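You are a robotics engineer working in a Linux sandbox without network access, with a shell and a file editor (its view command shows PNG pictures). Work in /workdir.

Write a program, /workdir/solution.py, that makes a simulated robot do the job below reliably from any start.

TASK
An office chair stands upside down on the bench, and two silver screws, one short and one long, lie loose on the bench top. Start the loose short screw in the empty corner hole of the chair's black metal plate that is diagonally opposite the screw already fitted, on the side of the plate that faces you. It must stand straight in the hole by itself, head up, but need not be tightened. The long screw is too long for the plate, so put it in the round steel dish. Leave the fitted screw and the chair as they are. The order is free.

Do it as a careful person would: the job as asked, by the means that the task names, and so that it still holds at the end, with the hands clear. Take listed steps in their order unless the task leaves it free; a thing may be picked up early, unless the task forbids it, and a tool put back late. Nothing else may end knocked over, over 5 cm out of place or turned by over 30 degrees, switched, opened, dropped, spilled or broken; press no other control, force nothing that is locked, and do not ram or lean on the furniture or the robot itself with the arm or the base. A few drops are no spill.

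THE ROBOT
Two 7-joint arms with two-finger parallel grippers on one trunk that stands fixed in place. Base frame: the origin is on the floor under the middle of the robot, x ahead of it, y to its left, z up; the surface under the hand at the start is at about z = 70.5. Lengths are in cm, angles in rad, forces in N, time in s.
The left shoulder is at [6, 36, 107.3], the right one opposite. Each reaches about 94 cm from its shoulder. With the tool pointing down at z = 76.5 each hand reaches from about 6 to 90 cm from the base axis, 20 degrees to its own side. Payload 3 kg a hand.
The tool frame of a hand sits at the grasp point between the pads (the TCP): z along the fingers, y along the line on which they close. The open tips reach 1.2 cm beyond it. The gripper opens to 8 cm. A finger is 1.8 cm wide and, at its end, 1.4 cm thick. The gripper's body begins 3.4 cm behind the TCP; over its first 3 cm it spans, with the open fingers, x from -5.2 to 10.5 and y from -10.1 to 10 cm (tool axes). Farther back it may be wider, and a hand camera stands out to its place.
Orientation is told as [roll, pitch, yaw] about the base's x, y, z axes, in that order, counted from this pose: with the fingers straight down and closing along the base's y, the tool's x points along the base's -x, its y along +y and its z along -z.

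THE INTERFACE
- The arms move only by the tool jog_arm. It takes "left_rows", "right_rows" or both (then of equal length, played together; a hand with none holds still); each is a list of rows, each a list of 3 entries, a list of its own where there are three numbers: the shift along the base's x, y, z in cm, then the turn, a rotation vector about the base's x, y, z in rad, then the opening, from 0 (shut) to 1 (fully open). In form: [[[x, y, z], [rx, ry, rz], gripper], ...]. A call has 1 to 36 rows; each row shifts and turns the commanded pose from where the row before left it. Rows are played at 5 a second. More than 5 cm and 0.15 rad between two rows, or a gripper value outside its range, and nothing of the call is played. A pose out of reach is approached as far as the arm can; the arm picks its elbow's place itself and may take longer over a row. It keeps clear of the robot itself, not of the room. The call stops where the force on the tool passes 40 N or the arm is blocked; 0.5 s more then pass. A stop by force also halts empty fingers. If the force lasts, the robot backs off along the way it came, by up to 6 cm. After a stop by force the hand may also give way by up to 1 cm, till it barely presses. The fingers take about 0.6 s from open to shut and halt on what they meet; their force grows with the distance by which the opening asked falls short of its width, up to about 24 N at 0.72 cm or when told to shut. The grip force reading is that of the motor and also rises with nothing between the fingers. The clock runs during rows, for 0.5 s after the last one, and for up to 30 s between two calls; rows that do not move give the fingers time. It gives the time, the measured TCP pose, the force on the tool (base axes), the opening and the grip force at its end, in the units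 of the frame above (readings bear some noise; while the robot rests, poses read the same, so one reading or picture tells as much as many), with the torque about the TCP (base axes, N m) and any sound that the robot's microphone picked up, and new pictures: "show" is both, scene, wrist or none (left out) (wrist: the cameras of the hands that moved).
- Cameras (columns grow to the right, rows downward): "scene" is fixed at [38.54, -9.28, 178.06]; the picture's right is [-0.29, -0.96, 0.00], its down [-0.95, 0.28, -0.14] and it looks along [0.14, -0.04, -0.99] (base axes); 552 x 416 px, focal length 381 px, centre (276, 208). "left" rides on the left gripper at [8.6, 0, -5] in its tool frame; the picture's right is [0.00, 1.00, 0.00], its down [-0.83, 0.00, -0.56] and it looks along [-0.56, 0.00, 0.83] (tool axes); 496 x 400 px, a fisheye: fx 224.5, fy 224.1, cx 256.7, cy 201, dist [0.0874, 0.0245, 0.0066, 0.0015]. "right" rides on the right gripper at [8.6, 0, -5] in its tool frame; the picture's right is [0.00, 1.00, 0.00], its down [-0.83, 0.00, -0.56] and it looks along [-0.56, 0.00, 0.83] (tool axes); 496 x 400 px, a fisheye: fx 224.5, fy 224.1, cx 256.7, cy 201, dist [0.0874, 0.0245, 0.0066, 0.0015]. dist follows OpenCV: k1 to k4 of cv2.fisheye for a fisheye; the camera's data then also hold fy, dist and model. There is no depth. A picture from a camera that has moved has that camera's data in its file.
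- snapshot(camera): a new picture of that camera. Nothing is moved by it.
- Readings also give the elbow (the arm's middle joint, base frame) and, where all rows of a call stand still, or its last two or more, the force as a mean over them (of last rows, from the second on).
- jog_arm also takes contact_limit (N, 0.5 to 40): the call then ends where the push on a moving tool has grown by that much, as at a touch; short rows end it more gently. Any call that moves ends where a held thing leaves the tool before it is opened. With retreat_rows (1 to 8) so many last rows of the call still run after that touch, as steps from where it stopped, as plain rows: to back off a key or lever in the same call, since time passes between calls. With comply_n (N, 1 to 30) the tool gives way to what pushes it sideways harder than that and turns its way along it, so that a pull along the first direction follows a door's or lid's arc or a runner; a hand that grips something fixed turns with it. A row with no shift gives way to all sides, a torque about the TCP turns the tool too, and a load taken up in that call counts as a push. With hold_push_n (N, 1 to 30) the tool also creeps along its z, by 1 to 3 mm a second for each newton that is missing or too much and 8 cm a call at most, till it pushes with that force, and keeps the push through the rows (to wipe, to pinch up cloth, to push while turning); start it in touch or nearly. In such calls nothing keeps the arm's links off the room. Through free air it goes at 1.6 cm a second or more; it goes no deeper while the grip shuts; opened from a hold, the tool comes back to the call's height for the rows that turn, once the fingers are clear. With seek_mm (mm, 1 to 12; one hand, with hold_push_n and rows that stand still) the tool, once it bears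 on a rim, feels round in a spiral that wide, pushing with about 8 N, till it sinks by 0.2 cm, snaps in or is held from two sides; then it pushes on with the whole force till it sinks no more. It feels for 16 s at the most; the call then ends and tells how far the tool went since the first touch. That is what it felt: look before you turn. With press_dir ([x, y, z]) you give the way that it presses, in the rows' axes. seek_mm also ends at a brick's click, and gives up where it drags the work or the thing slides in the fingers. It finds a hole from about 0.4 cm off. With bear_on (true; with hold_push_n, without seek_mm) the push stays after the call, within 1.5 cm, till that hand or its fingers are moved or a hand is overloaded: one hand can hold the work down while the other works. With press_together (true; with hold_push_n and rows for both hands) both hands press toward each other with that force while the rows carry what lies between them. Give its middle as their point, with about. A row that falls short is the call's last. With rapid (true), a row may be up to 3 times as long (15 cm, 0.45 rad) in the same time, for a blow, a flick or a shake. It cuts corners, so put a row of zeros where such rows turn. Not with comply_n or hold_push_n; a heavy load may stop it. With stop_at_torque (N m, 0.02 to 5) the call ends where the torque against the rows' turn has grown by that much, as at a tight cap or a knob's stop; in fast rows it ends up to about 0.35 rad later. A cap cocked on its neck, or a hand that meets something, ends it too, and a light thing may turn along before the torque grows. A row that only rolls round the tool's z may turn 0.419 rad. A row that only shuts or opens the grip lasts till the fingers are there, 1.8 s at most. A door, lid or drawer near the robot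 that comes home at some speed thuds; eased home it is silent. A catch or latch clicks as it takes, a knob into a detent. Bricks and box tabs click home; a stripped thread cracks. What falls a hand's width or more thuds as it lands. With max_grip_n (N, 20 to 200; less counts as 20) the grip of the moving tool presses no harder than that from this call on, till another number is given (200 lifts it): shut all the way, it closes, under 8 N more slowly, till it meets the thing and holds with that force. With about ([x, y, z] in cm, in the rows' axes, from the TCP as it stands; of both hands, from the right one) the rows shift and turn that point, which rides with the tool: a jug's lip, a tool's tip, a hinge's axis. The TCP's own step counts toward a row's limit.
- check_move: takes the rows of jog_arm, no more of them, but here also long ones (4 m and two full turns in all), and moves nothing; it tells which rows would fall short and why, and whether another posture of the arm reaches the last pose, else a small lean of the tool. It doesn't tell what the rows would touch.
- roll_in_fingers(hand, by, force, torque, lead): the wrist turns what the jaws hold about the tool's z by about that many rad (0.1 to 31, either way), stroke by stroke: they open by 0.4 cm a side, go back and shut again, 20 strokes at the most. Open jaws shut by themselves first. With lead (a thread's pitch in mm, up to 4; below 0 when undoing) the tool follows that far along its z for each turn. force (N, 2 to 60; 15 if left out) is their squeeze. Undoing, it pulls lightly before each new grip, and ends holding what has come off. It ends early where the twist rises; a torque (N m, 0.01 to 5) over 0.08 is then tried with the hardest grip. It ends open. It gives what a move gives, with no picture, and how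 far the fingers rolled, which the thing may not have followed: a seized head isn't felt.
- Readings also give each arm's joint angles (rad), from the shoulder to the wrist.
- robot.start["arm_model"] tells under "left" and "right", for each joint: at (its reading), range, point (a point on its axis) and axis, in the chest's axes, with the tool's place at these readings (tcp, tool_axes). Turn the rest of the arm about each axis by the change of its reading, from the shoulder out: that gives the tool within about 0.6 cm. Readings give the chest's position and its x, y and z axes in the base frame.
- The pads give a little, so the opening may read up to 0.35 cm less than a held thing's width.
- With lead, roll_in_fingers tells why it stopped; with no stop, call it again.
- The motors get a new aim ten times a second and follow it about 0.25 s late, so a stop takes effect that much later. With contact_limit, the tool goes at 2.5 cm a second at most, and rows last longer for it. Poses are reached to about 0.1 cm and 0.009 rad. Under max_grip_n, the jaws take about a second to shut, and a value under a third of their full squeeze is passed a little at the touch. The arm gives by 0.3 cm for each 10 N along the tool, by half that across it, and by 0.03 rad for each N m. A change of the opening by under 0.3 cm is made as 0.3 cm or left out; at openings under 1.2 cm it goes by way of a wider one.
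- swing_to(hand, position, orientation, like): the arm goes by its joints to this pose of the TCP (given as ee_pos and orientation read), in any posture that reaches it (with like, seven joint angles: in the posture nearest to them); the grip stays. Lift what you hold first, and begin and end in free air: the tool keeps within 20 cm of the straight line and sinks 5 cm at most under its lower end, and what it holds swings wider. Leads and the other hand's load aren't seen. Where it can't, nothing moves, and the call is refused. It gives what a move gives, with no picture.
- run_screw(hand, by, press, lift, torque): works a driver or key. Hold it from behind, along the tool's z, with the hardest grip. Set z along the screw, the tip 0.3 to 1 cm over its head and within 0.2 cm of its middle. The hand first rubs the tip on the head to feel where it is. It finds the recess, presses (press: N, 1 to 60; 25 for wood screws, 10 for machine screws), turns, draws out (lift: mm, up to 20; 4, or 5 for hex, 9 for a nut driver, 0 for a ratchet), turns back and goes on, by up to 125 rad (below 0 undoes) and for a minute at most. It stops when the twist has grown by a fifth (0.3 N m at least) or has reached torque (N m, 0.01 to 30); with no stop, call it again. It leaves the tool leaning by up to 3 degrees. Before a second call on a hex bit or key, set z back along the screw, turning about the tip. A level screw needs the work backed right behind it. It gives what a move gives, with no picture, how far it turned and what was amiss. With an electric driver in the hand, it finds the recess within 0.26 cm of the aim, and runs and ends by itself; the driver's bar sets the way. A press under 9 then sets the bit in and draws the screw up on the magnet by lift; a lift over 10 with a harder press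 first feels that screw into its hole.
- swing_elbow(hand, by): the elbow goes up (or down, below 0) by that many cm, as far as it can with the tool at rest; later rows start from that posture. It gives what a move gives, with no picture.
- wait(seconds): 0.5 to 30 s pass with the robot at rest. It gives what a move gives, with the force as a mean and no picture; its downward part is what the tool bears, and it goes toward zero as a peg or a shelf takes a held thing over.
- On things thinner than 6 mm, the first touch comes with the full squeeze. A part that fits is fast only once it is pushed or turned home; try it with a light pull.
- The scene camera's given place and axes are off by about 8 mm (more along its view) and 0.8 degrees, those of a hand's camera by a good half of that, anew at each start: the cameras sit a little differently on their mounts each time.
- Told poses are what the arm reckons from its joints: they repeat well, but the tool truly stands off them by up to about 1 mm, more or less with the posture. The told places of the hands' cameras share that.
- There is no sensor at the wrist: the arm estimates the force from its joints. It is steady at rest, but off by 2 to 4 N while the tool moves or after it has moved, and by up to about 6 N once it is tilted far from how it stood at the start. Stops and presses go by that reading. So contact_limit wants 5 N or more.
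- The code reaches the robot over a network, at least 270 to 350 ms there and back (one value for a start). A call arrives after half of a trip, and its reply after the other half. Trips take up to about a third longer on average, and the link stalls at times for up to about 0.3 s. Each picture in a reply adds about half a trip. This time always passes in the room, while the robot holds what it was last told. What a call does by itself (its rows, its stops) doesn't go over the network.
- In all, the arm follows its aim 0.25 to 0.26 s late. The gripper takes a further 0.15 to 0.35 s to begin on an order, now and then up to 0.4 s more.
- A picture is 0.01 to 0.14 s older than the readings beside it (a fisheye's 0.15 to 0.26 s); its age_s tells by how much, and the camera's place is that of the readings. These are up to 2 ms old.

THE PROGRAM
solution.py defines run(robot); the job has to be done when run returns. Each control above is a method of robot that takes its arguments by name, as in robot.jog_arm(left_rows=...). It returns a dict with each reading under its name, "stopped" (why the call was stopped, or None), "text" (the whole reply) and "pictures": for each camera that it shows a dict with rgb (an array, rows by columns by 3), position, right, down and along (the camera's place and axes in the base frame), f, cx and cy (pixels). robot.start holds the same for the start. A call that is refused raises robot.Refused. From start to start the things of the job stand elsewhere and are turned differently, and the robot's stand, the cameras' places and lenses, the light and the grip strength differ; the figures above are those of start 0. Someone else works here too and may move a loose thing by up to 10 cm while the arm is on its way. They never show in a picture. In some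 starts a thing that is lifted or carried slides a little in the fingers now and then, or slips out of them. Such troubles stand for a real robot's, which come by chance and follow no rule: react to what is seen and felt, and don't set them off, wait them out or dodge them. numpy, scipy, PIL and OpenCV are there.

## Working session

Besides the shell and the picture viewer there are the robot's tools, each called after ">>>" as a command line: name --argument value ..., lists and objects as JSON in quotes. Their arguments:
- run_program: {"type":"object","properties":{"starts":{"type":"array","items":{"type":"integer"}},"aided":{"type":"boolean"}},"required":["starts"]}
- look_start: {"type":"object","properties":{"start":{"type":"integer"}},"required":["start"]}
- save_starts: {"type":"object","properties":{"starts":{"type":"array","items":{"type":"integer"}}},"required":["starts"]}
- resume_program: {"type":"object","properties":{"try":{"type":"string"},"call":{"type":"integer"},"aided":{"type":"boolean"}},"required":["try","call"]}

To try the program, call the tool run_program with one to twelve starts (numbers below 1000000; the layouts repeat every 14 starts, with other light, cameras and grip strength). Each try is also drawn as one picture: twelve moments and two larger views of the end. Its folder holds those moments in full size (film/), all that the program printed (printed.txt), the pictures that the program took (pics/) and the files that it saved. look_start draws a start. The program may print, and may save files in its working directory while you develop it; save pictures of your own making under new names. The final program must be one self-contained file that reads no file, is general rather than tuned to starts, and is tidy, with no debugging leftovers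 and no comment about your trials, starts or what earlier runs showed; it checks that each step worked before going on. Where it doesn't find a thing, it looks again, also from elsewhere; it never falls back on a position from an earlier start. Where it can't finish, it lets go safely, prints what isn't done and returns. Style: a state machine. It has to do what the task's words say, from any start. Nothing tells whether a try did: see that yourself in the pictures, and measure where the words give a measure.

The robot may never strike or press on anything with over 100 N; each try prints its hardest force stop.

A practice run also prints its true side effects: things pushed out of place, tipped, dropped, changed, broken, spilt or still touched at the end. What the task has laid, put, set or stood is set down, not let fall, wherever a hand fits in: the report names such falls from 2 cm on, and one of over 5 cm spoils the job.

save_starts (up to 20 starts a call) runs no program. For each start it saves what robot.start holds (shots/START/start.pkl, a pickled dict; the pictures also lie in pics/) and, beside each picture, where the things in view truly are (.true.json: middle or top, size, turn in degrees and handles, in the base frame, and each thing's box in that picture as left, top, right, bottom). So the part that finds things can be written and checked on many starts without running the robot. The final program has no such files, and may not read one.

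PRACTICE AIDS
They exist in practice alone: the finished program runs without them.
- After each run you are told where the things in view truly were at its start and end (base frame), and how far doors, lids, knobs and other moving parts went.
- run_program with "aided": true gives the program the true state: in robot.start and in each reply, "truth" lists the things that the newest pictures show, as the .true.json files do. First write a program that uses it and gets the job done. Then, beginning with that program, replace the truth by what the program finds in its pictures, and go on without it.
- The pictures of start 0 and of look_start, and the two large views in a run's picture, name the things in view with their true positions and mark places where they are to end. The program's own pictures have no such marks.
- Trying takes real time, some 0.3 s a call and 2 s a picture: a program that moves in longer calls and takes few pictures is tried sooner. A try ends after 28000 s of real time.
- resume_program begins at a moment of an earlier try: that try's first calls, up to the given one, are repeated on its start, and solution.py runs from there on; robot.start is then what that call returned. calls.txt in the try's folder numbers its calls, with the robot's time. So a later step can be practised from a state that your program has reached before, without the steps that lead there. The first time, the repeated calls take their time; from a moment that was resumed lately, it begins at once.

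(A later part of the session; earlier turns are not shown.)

View /workdir/pics/all_scene.png

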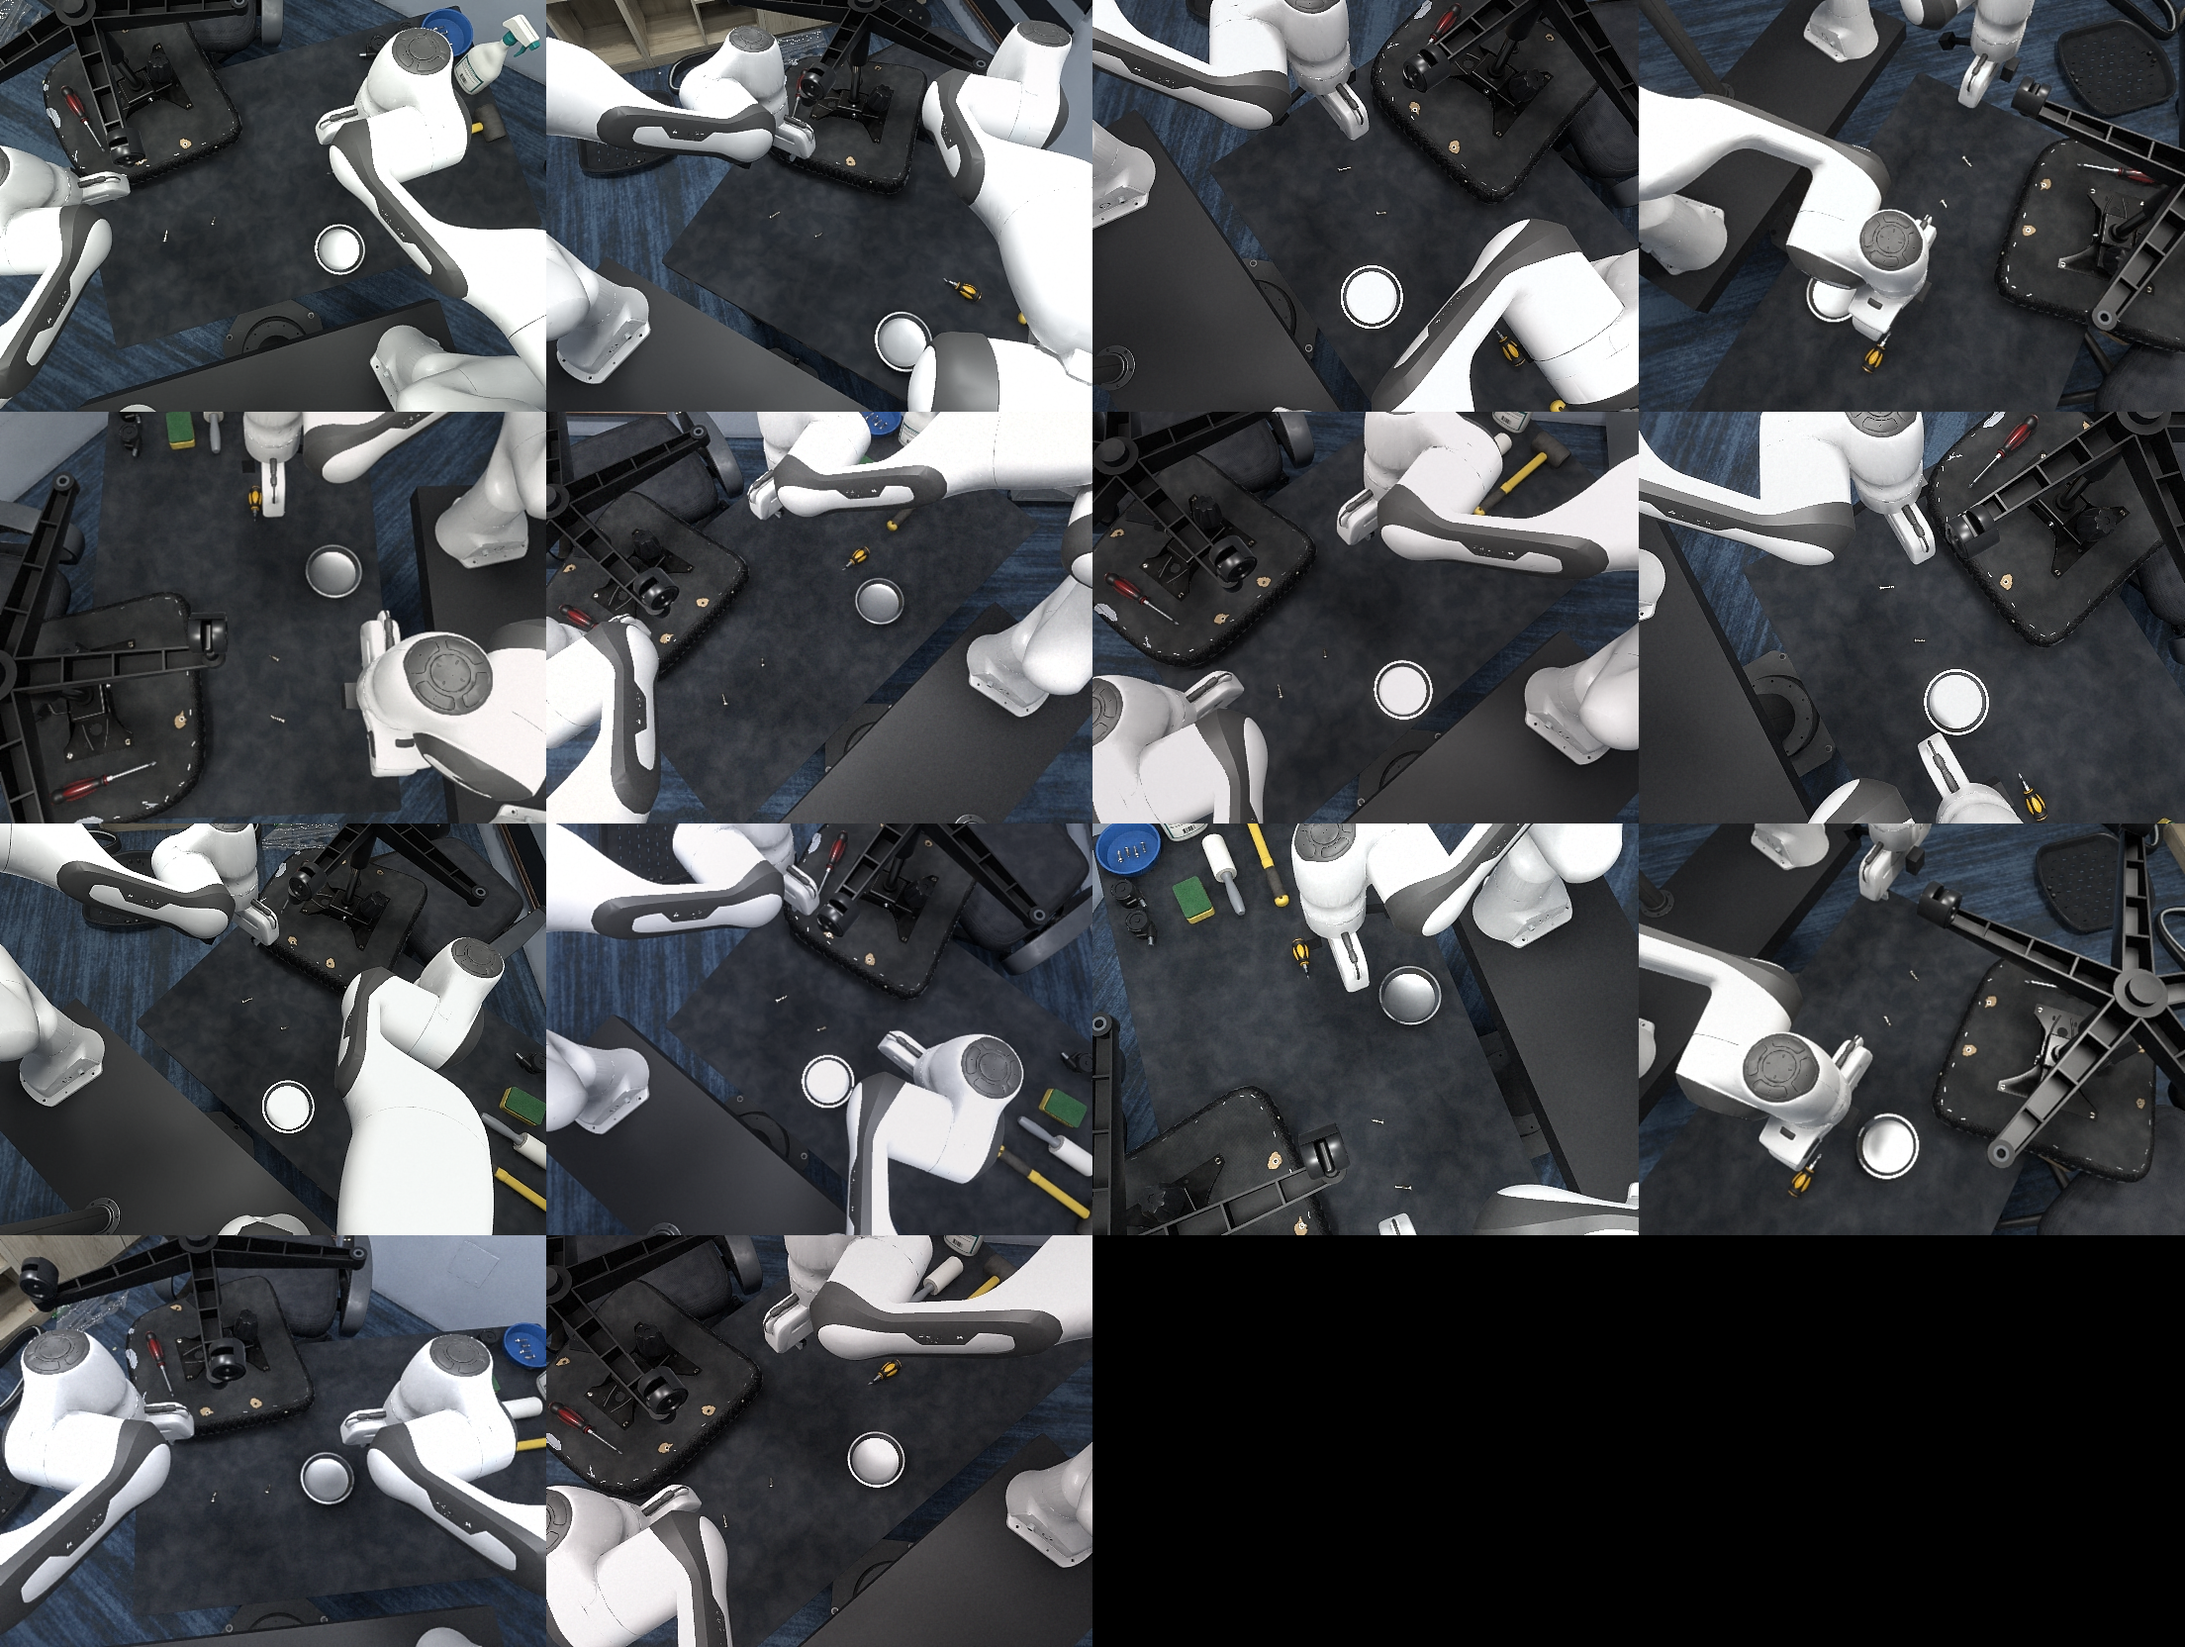

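View /workdir/pics/all_left.png

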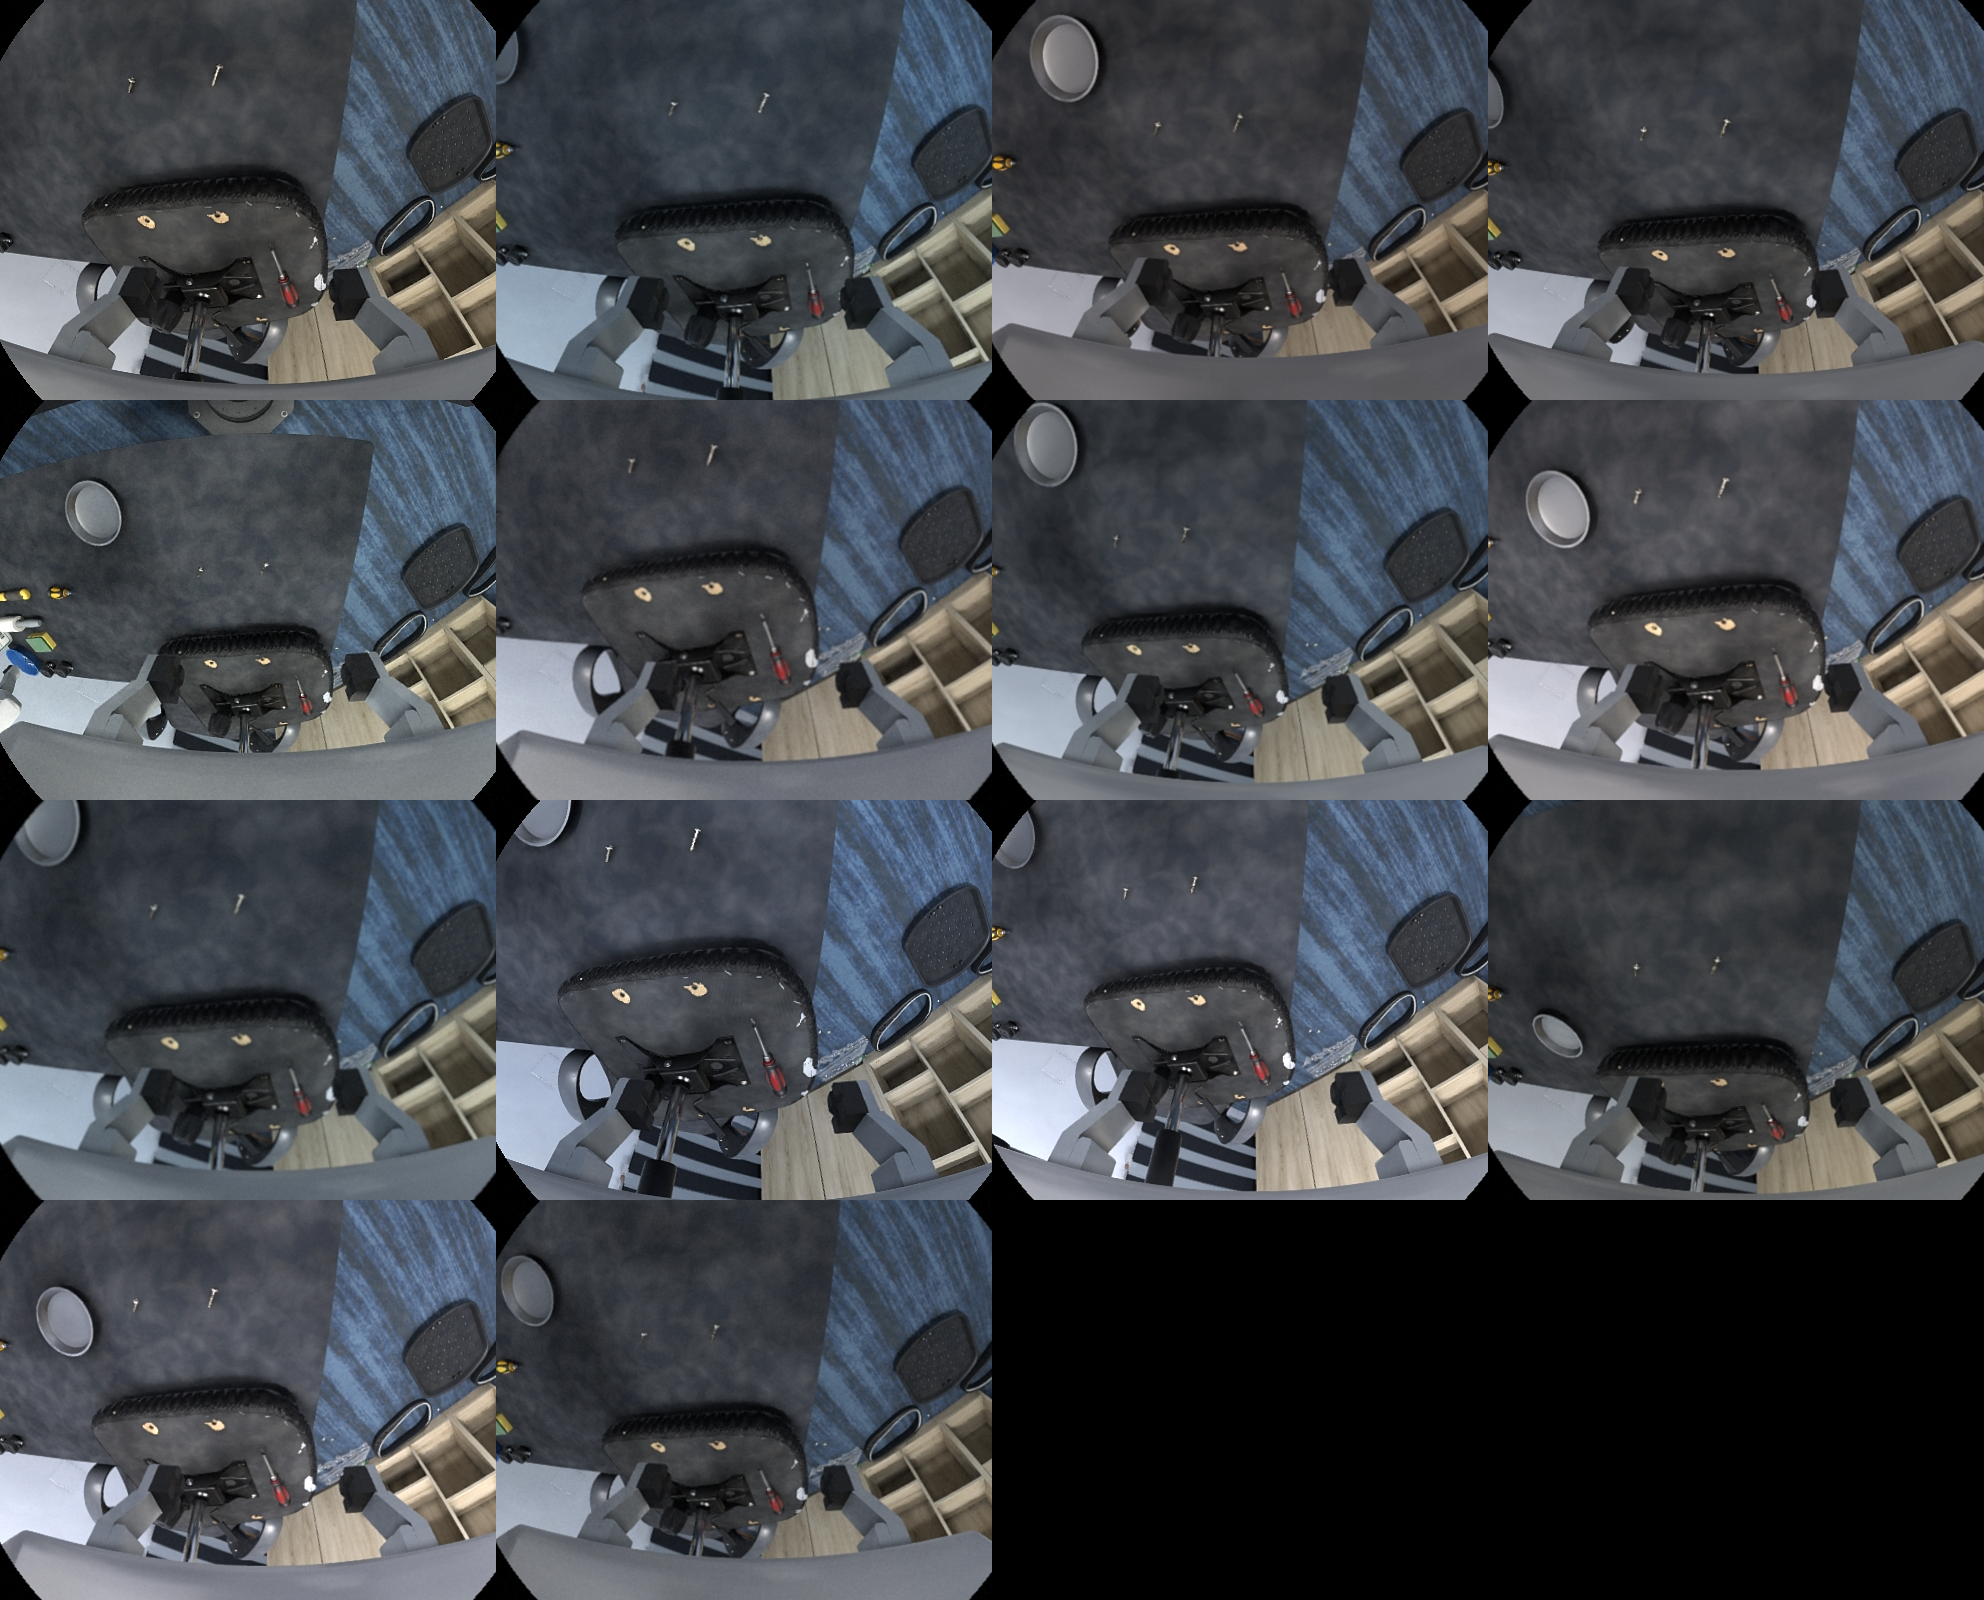

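```bash
cd /workdir; python3 -c "
from PIL import Image
import numpy as np
a=Image.open('shots/9/pics/000_left.png').crop((50,130,340,400)).resize((1160,1080),Image.BICUBIC)
a=np.array(a.convert('RGB')).astype(float)/255
Image.fromarray((a**0.6*255).astype('uint8')).save('pics/z1.png')
a=Image.open('shots/11/pics/000_scene.png').crop((280,0,552,400)).resize((816,1200),Image.BICUBIC)
a=np.array(a.convert('RGB')).astype(float)/255
b=Image.open('shots/2/pics/000_scene.png').crop((260,0,552,260)).resize((1168,1040),Image.BICUBIC)
b=np.array(b.convert('RGB')).astype(float)/255
c=np.zeros((1200,816+1168,3));c[:,:816]=a;c[:1040,816:]=b
Image.fromarray((c**0.6*255).astype('uint8')).save('pics/z2.png')
"
```

```text
(no output)
```

View /workdir/pics/z1.png

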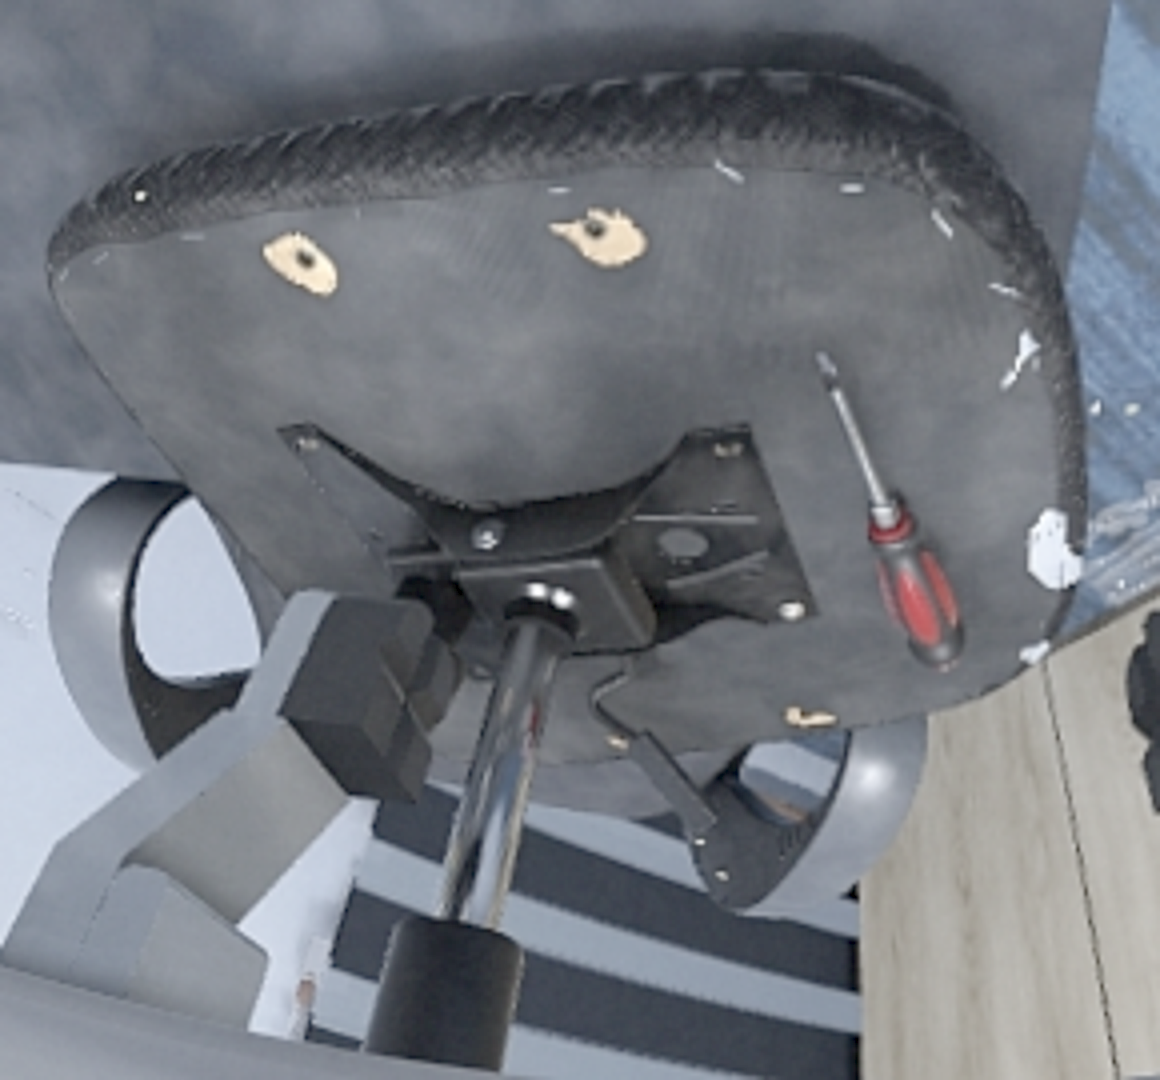

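View /workdir/pics/z2.png

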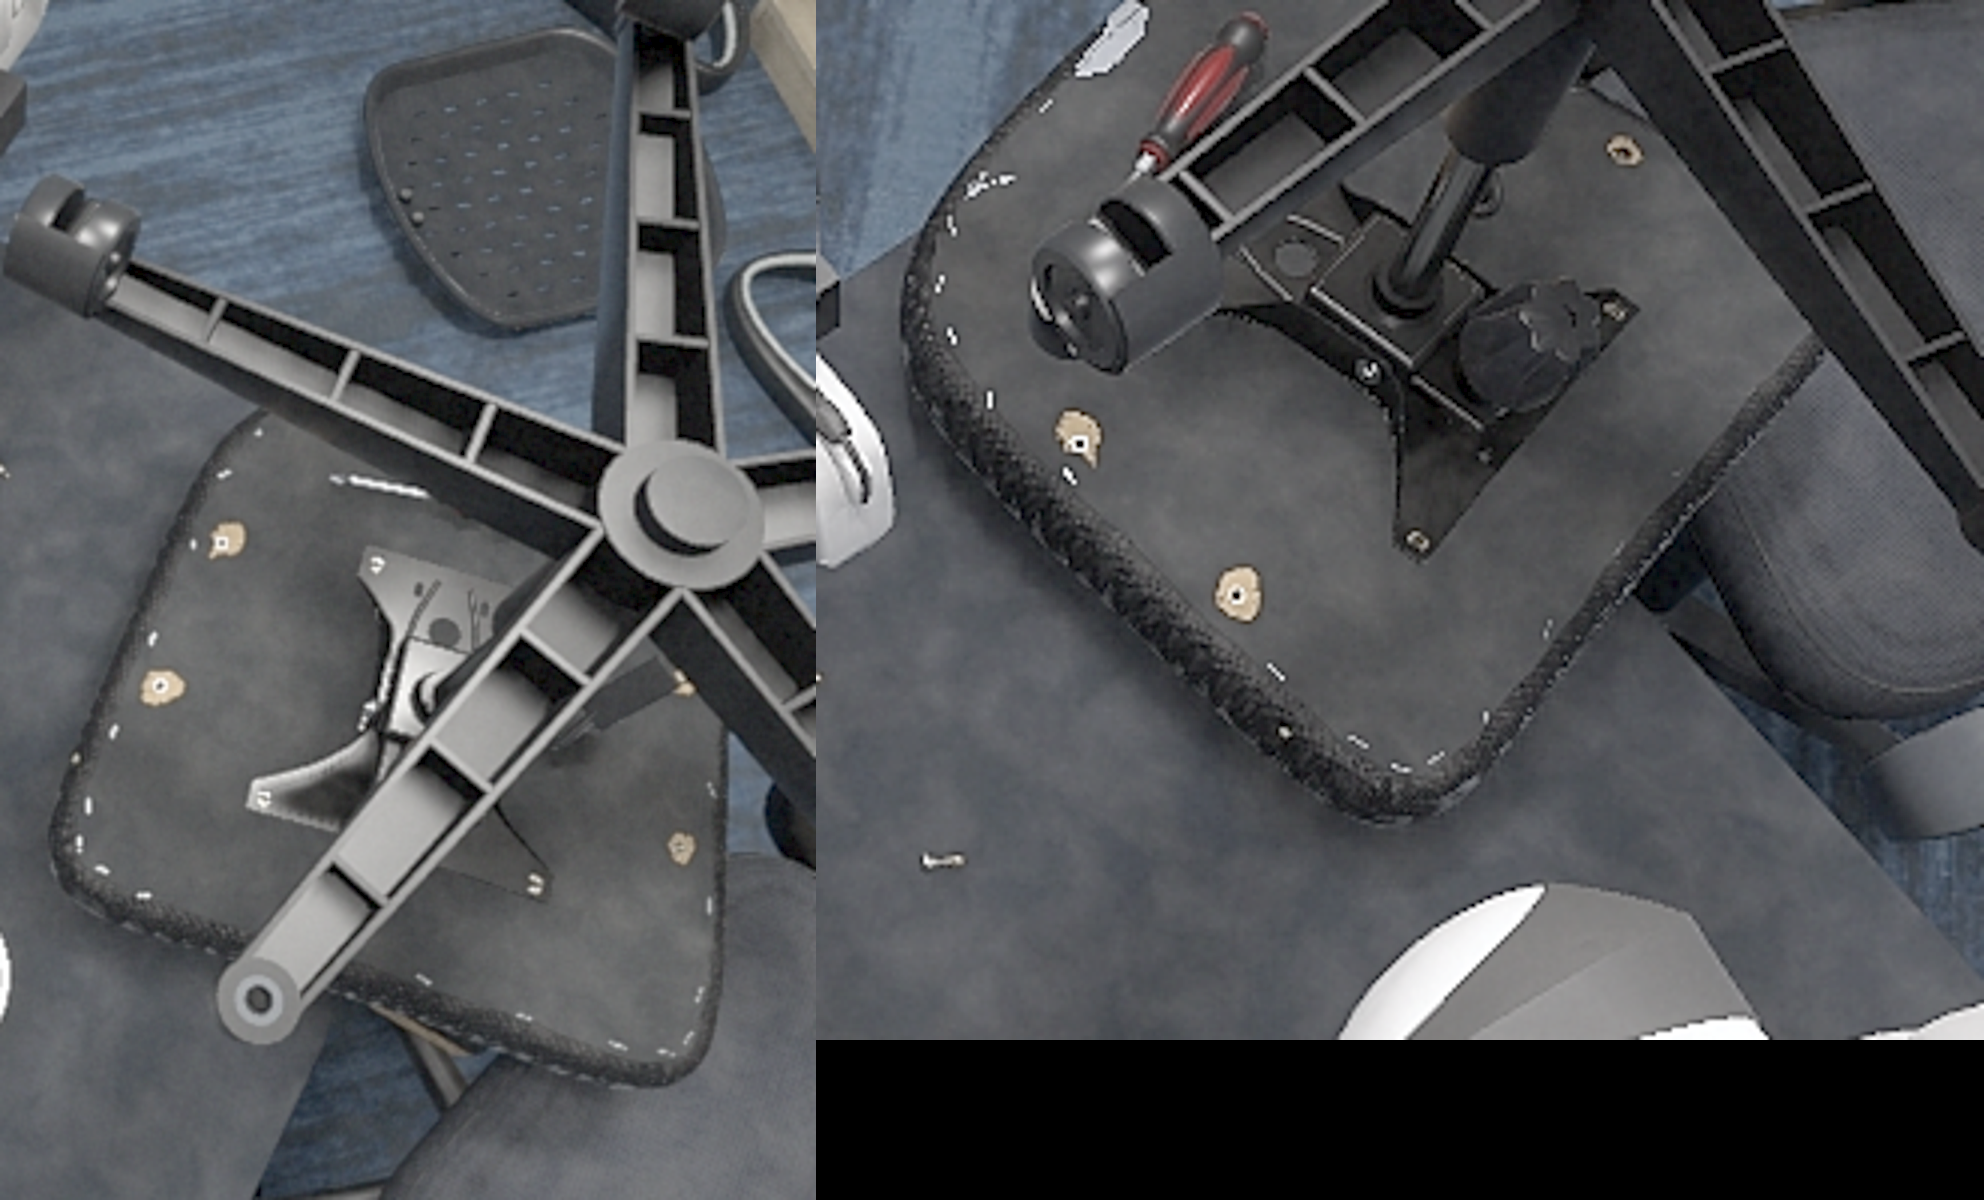

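```bash
mkdir -p /workdir/dev; cd /workdir/dev; cat > lib.py <<'EOF'
import numpy as np, cv2, pickle, time
from scipy.spatial.transform import Rotation as Rot
np.set_printoptions(precision=3, suppress=True, linewidth=160)
DOWN = np.diag([-1., 1., -1.])
def unit(v):
    v = np.asarray(v, float); return v / np.linalg.norm(v)
def rotv(v): return Rot.from_rotvec(np.asarray(v, float)).as_matrix()
def logr(R): return Rot.from_matrix(R).as_rotvec()
def rpy2R(o): return Rot.from_euler('xyz', o).as_matrix() @ DOWN
def R2rpy(R): return Rot.from_matrix(R @ DOWN).as_euler('xyz')
def Rz(a): return rotv([0, 0, a])
def Ry(a): return rotv([0, a, 0])
def Rx(a): return rotv([a, 0, 0])
def frame_zx(z, x):
    z = unit(z); x = unit(np.asarray(x, float) - z * (z @ x)); return np.column_stack([x, np.cross(z, x), z])
D = np.radians
class Bot:
    def __init__(s, robot):
        s.r = robot; s.last = robot.start; s.grip = {h: robot.start[h + '_width'] / 8 for h in ('left', 'right')}; s.log = []
        for h in s.grip: s.grip[h] = min(1, max(0, s.grip[h]))
    def pose(s, h): return np.array(s.last[h + '_ee_pos']), rpy2R(s.last[h + '_orientation'])
    def rows(s, h, p, R, step=4.5, turn=0.14, n=None, g=None):
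        p0, R0 = s.pose(h)
        d = np.asarray(p, float) - p0; w = logr(R @ R0.T) if R is not None else np.zeros(3)
        n = n or max(1, int(np.ceil(max(np.linalg.norm(d) / step, np.linalg.norm(w) / turn))))
        if g is not None: s.grip[h] = g
        return [[list(d / n), list(w / n), s.grip[h]]] * n
    def keep(s, r, tag=''):
        s.last = r
        s.log.append((tag, {k: v for k, v in r.items()}))
        return r
    def go(s, h, p, R=None, g=None, step=4.5, turn=0.14, still=0, tag='', **kw):
        rows = s.rows(h, p, R, step, turn, g=g) + [[[0, 0, 0], [0, 0, 0], s.grip[h]]] * still
        while rows:
            k2 = dict(kw)
            if len(rows) > 36: k2.pop('show', None)
            r = s.keep(s.r.jog_arm(**{h + '_rows': rows[:36]}, **k2), tag); rows = rows[36:]
            if r['stopped']: break
        q, Q = s.pose(h)
        print(tag, h, 'at', q, 'err', np.round(q - p, 2), 'rerr', np.round(np.linalg.norm(logr(Q @ R.T)), 3) if R is not None else '', 'F', r[h + '_wrist_force'], 'w', r[h + '_width'], 'q', r[h + '_joint angles'], r['stopped'] or '')
        return r
    def hand(s, h, g, n=4, tag='', **kw):
        s.grip[h] = g
        r = s.keep(s.r.jog_arm(**{h + '_rows': [[[0, 0, 0], [0, 0, 0], g]] * n}, **kw), tag)
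        print(tag, h, 'width', r[h + '_width'], 'gf', r[h + '_grasp_force'], r['stopped'] or '')
        return r
    def swing(s, h, p, R, like=None, tag=''):
        kw = {'like': list(map(float, like))} if like is not None else {}
        r = s.keep(s.r.swing_to(hand=h, position=list(map(float, p)), orientation=list(map(float, R2rpy(R))), **kw), tag)
        print(tag, 'swing', h, r[h + '_ee_pos'], r[h + '_joint angles'], r['stopped'] or '')
        return r
    def snap(s, cam, tag=''):
        r = s.r.snapshot(camera=cam)
        m = dict(s.last); m.update(r); s.log.append((tag, m))
        return r
    def save(s, name='log.pkl'):
        pickle.dump([('start', s.r.start)] + s.log, open(name, 'wb'))
def truth(r):
    t = r.get('truth')
    if isinstance(t, dict) and 'things' in t: t = t['things']
    return {x['name']: x for x in t} if t else {}
EOF
cat > exp1.py <<'EOF'
def run(robot):
    b = Bot(robot)
    print(robot.start.get('truth'))
    try:
        b.go('left', [42, 22, 88], DOWN, tag='L', still=2)
        b.go('right', [42, -30, 88], DOWN, tag='R')
        # right hand looks sideways at the left hand
        R = frame_zx([0, np.sin(D(50)), -np.cos(D(50))], [0, -1, -1])
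        b.go('right', [42, -4, 92], R, tag='R2', still=2)
        r = b.snap('right', 'side'); print(r.keys()); print(r['text'])
        b.hand('left', 0, 5)
        b.snap('right', 'side shut'); b.snap('left', 'shut')
        b.go('left', [42, 14, 88], Rz(D(-90)) @ DOWN, tag='L2', still=2)
        b.snap('right', 'back'); b.snap('scene', 'scene')
        b.go('left', [42, 14, 88], Rz(D(-45)) @ DOWN, tag='L2', still=2)
        b.snap('right', 'obl')
        b.go('left', [42, 17, 88], Rz(D(0)) @ DOWN, tag='L2', still=2)
        b.go('left', [42, 17, 88], Rz(D(90)) @ DOWN, tag='L2', still=2)
        b.snap('right', 'front')
    finally:
        b.save()
EOF
cat lib.py exp1.py > ../solution.py
```

```text
(no output)
```

>>> run_program --starts '[0]' --aided true

```text
start 0: the program ran to its end; ended at 26 s after 15 calls; force stops 0; side effects: none; picture: runs/002_start0/film.png
truly, at the start (base frame, cm): short screw middle [53.9, 3.6, 71.0], turned -90.0 degrees; near right plate hole top [85.5, 1.1, 78.0], turned -90.0 degrees; long screw middle [53.5, 17.6, 71.0], turned -90.0 degrees; screw dish middle [36.5, -28.1, 71.8], turned 105.0 degrees; castor middle [63.0, 8.6, 116.7], turned -90.0 degrees; castor socket middle [85.7, -16.7, 113.5], turned to 0.0 degrees (shut 0.0, open 360.0); gas lift middle [92.9, 12.5, 106.1], slid to -0.0 (shut -10.0, open 0.0); stubby screwdriver middle [57.7, -35.9, 72.1], turned 87.0 degrees; five-star base middle [92.9, 12.5, 112.1], turned to -0.0 degrees (shut 0.0, open 360.0); tilt housing middle [93.1, 11.8, 84.0], turned to -0.0 degrees (shut 0.0, open 12.0); red screwdriver middle [88.8, 29.0, 80.0], turned -175.0 degrees; tilt mechanism middle [92.8, 13.1, 80.3], turned -78.0 degrees; tension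 knob middle [94.5, 5.2, 85.2], turned to 360.0 degrees (shut 0.0, open 1440.0); chair seat middle [94.4, 14.2, 74.5], turned -90.0 degrees; lint roller middle [68.5, -62.1, 73.1], turned -86.0 degrees
truly, at the end (base frame, cm): short screw middle [53.9, 3.6, 71.0], turned -90.0 degrees; near right plate hole top [85.5, 1.1, 78.0], turned -90.0 degrees; long screw middle [53.5, 17.6, 71.0], turned -90.0 degrees; screw dish middle [36.5, -28.1, 71.8], turned 105.0 degrees; castor middle [63.0, 8.6, 116.7], turned -90.0 degrees; stubby screwdriver middle [57.7, -35.9, 72.1], turned 87.0 degrees
truly, parts that move: castor socket turns from 0 (shut) to 360 (open) degrees: 0 at the start, 0 to 0 on the way, 0 at the end; gas lift slides from -100 (shut) to 0 (open) mm: -0 at the start, -0 to -0 on the way, -0 at the end; five-star base turns from 0 (shut) to 360 (open) degrees: -0 at the start, -0 to -0 on the way, -0 at the end; tilt housing turns from 0 (shut) to 12 (open) degrees: -0 at the start, -0 to -0 on the way, -0 at the end; tension knob turns from 0 (shut) to 1440 (open) degrees: 360 at the start, 360 to 360 on the way, 360 at the end
': 'gas lift', 'centre': [92.9, 12.5, 106.1], 'moves': 'slides', 'axis': [0.0, 0.0, 1.0], 'now': -0.0, 'shut_open': [-10.0, 0.0]}, {'name': 'stubby screwdriver', 'centre': [57.7, -35.9, 72.1], 'size': [3.1, 3.1, 9.8], 'yaw': 87.0, 'tilt': 90, 'foot_top_z': [70.5, 73.6]}, {'name': 'five-star base', 'centre': [92.9, 12.5, 112.1], 'moves': 'turns', 'axis': [0.0, 0.0, 1.0], 'pivot': [92.9, 12.5, 108.6], 'now': -0.0, 'shut_open': [0.0, 360.0]}, {'name': 'tilt housing', 'centre': [93.1, 11.8, 84.0], 'moves': 'turns', 'axis': [-0.98, -0.21, 0.0], 'pivot': [93.2, 11.2, 80.6], 'now': -0.0, 'shut_open': [0.0, 12.0]}, {'name': 'red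 screwdriver', 'centre': [88.8, 29.0, 80.0], 'size': [3.0, 3.0, 21.5], 'yaw': -175.0, 'tilt': 90, 'foot_top_z': [78.5, 81.5]}, {'name': 'tilt mechanism', 'centre': [92.8, 13.1, 80.3], 'size': [22.7, 21.6, 3.5], 'yaw': -78.0, 'tilt': 0, 'foot_top_z': [78.5, 82.0]}, {'name': 'tension knob', 'centre': [94.5, 5.2, 85.2], 'handles': [[94.5, 4.9, 86.4]], 'moves': 'turns', 'axis': [-0.05, 0.22, -0.97], 'pivot': [94.3, 6.2, 80.7], 'now': 360.0, 'shut_open': [0.0, 1440.0]}, {'name': 'chair seat', 'centre': [94.4, 14.2, 74.5], 'size': [51.8, 50.2, 8.0], 'yaw': -90.0, 'tilt': 0, 'foot_top_z': [70.5, 78.5]}, {'name': 'lint roller', 'centre': [68.5, -62.1, 73.1], 'size': [21.8, 2.8, 2.8], 'yaw': -86.0, 'tilt': 0, 'foot_top_z': [71.7, 74.5], 'handles': [[68.1, -56.4, 73.1]]}]
L left at [41.98 21.96 87.99] err [-0.02 -0.04 -0.01] rerr 0.002 F [-0.4, 0.2, 2.2] w 8.0 q [0.216, -0.089, 0.162, 2.772, 0.031, 0.457, 0.349] 
R right at [ 41.99 -30.05  88.  ] err [-0.01 -0.05  0.  ] rerr 0.003 F [0.4, -1.0, -0.9] w 8.0 q [0.066, -0.145, 0.106, 2.838, 0.035, 0.447, 0.141] 
R2 right at [42.01 -3.99 92.07] err [0.01 0.01 0.07] rerr 0.003 F [-0.2, -2.8, 0.3] w 8.0 q [0.737, 0.026, -0.143, 2.564, 1.613, 0.691, -2.386] 
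dict_keys(['stopped', 'text', 'taken', 'truth', 'pictures'])
taken
 left width 0.0 gf 18.6 
L2 left at [41.95 14.06 87.97] err [-0.05  0.06 -0.03] rerr 0.004 F [-0.2, 0.1, 1.2] w 0.0 q [0.351, 0.0, 0.197, 2.658, 0.002, 0.487, -1.023] 
L2 left at [42.05 14.06 88.04] err [0.05 0.06 0.04] rerr 0.0 F [0.8, 0.3, 0.7] w 0.0 q [0.347, 0.0, 0.199, 2.658, -0.002, 0.483, -0.237] 
L2 left at [42.02 16.94 88.01] err [ 0.02 -0.06  0.01] rerr 0.004 F [1.5, 0.4, 1.3] w 0.0 q [0.307, -0.035, 0.182, 2.707, 0.012, 0.468, 0.48] 
L2 left at [42.02 16.93 88.02] err [ 0.02 -0.07  0.02] rerr 0.006 F [0.6, 1.1, -0.1] w 0.0 q [0.258, -0.035, 0.232, 2.705, 0.016, 0.468, 2.044]
```

```bash
cd /workdir; ls -R runs/002_start0 | head -60; cat runs/002_start0/calls.txt | cut -c1-150 | head -20
```

```text
runs/002_start0:
calls.txt
film
film.png
log.pkl
pics
printed.txt
solution.py

runs/002_start0/film:
00_0s.png
01_0s.png
02_8s.png
03_8s.png
04_15s.png
05_15s.png
06_16s.png
07_16s.png
08_22s.png
09_22s.png
10_26s.png
11_26s.png

runs/002_start0/pics:
000_left.json
000_left.png
000_right.json
000_right.png
000_scene.json
000_scene.png
005_right.json
005_right.png
007_right.json
007_right.png
008_left.json
008_left.png
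011_right.json
011_right.png
012_scene.json
012_scene.png
014_right.json
014_right.png
018_right.json
018_right.png
1 2.3 s jog_arm
2 4.3 s jog_arm
3 8.1 s jog_arm
4 8.4 s snapshot
5 11.0 s jog_arm
6 11.3 s snapshot
7 11.7 s snapshot
8 15.4 s jog_arm
9 15.8 s snapshot
10 16.2 s snapshot
11 18.8 s jog_arm
12 19.1 s snapshot
13 21.7 s jog_arm
14 25.3 s jog_arm
15 25.6 s snapshot
```

View /workdir/runs/002_start0/film.png

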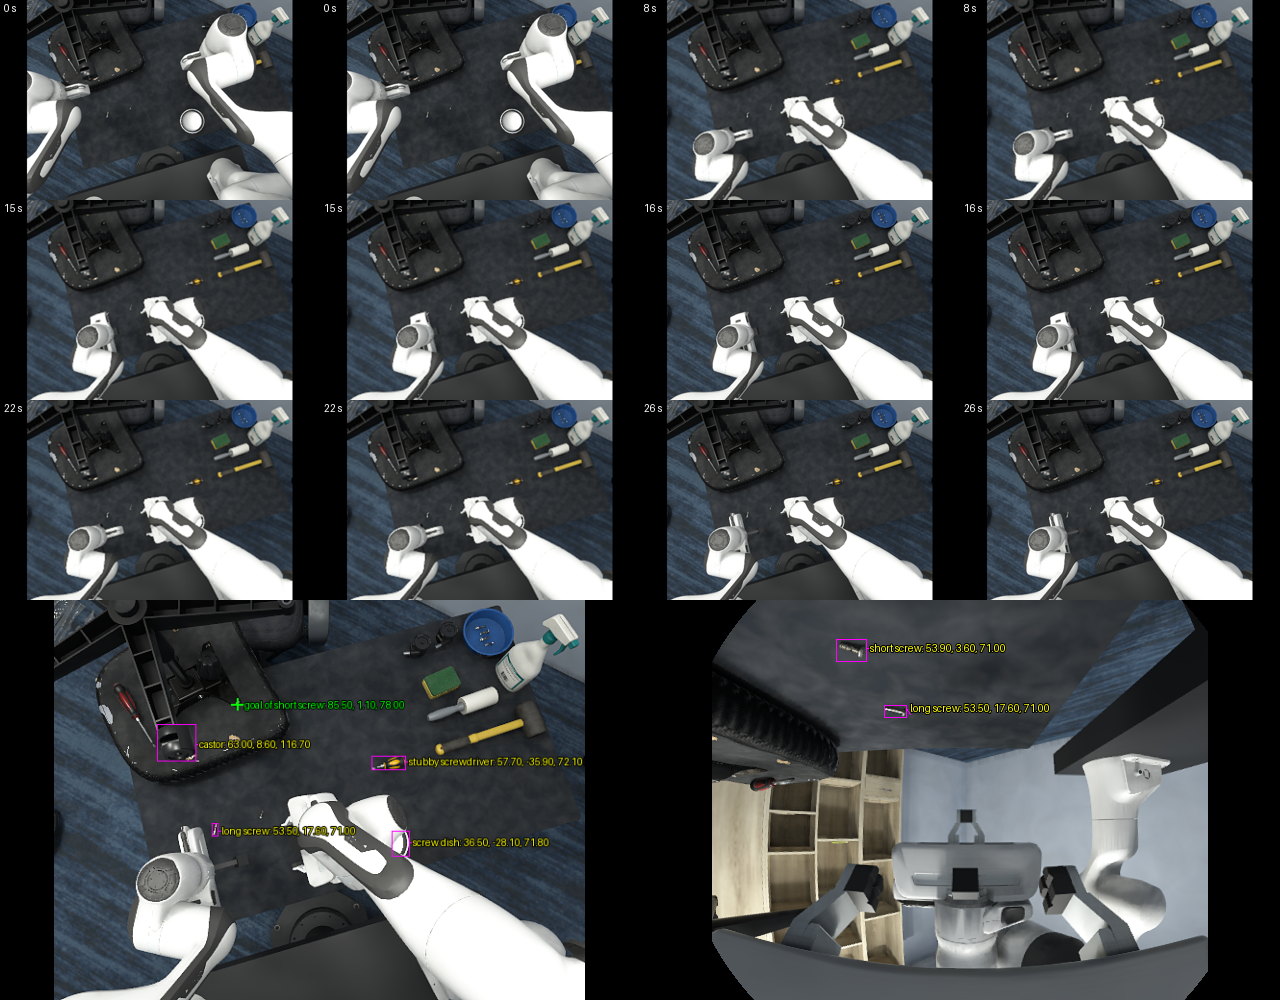

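```bash
cd /workdir; cat > dev/mont.py <<'EOF'
import sys, numpy as np, cv2
from PIL import Image
def mont(items, out, cols=2, scale=2, gamma=1.0, rot=False):
    ims=[]
    for it in items:
        f,box=(it,None) if not isinstance(it,tuple) else it
        a=np.array(Image.open(f).convert('RGB')) if isinstance(f,str) else f
        if box: 
            a=np.array(Image.fromarray(a).crop(tuple(int(v) for v in box)))
        a=cv2.resize(a,None,fx=scale,fy=scale,interpolation=cv2.INTER_CUBIC)
        if rot: a=a[::-1,::-1]
        ims.append(((a/255.)**gamma*255).astype('uint8'))
    H=max(a.shape[0] for a in ims);W=max(a.shape[1] for a in ims)
    rows=(len(ims)+cols-1)//cols
    M=np.zeros((rows*H,cols*W,3),'uint8')
    for i,a in enumerate(ims): M[i//cols*H:i//cols*H+a.shape[0],i%cols*W:i%cols*W+a.shape[1]]=a
    Image.fromarray(M).save(out)
EOF
python3 -c "
import sys; sys.path.insert(0,'dev')
from mont import *
p='runs/002_start0/pics/'
b=(140,170,370,380)
mont([(p+n+'.png',b) for n in ['007_right','011_right','014_right','018_right']],'pics/m.png',2,3,0.8,True)
mont([p+'008_left.png', p+'000_left.png'],'pics/m2.png',2,1.5,0.8)
"
```

```text
(no output)
```

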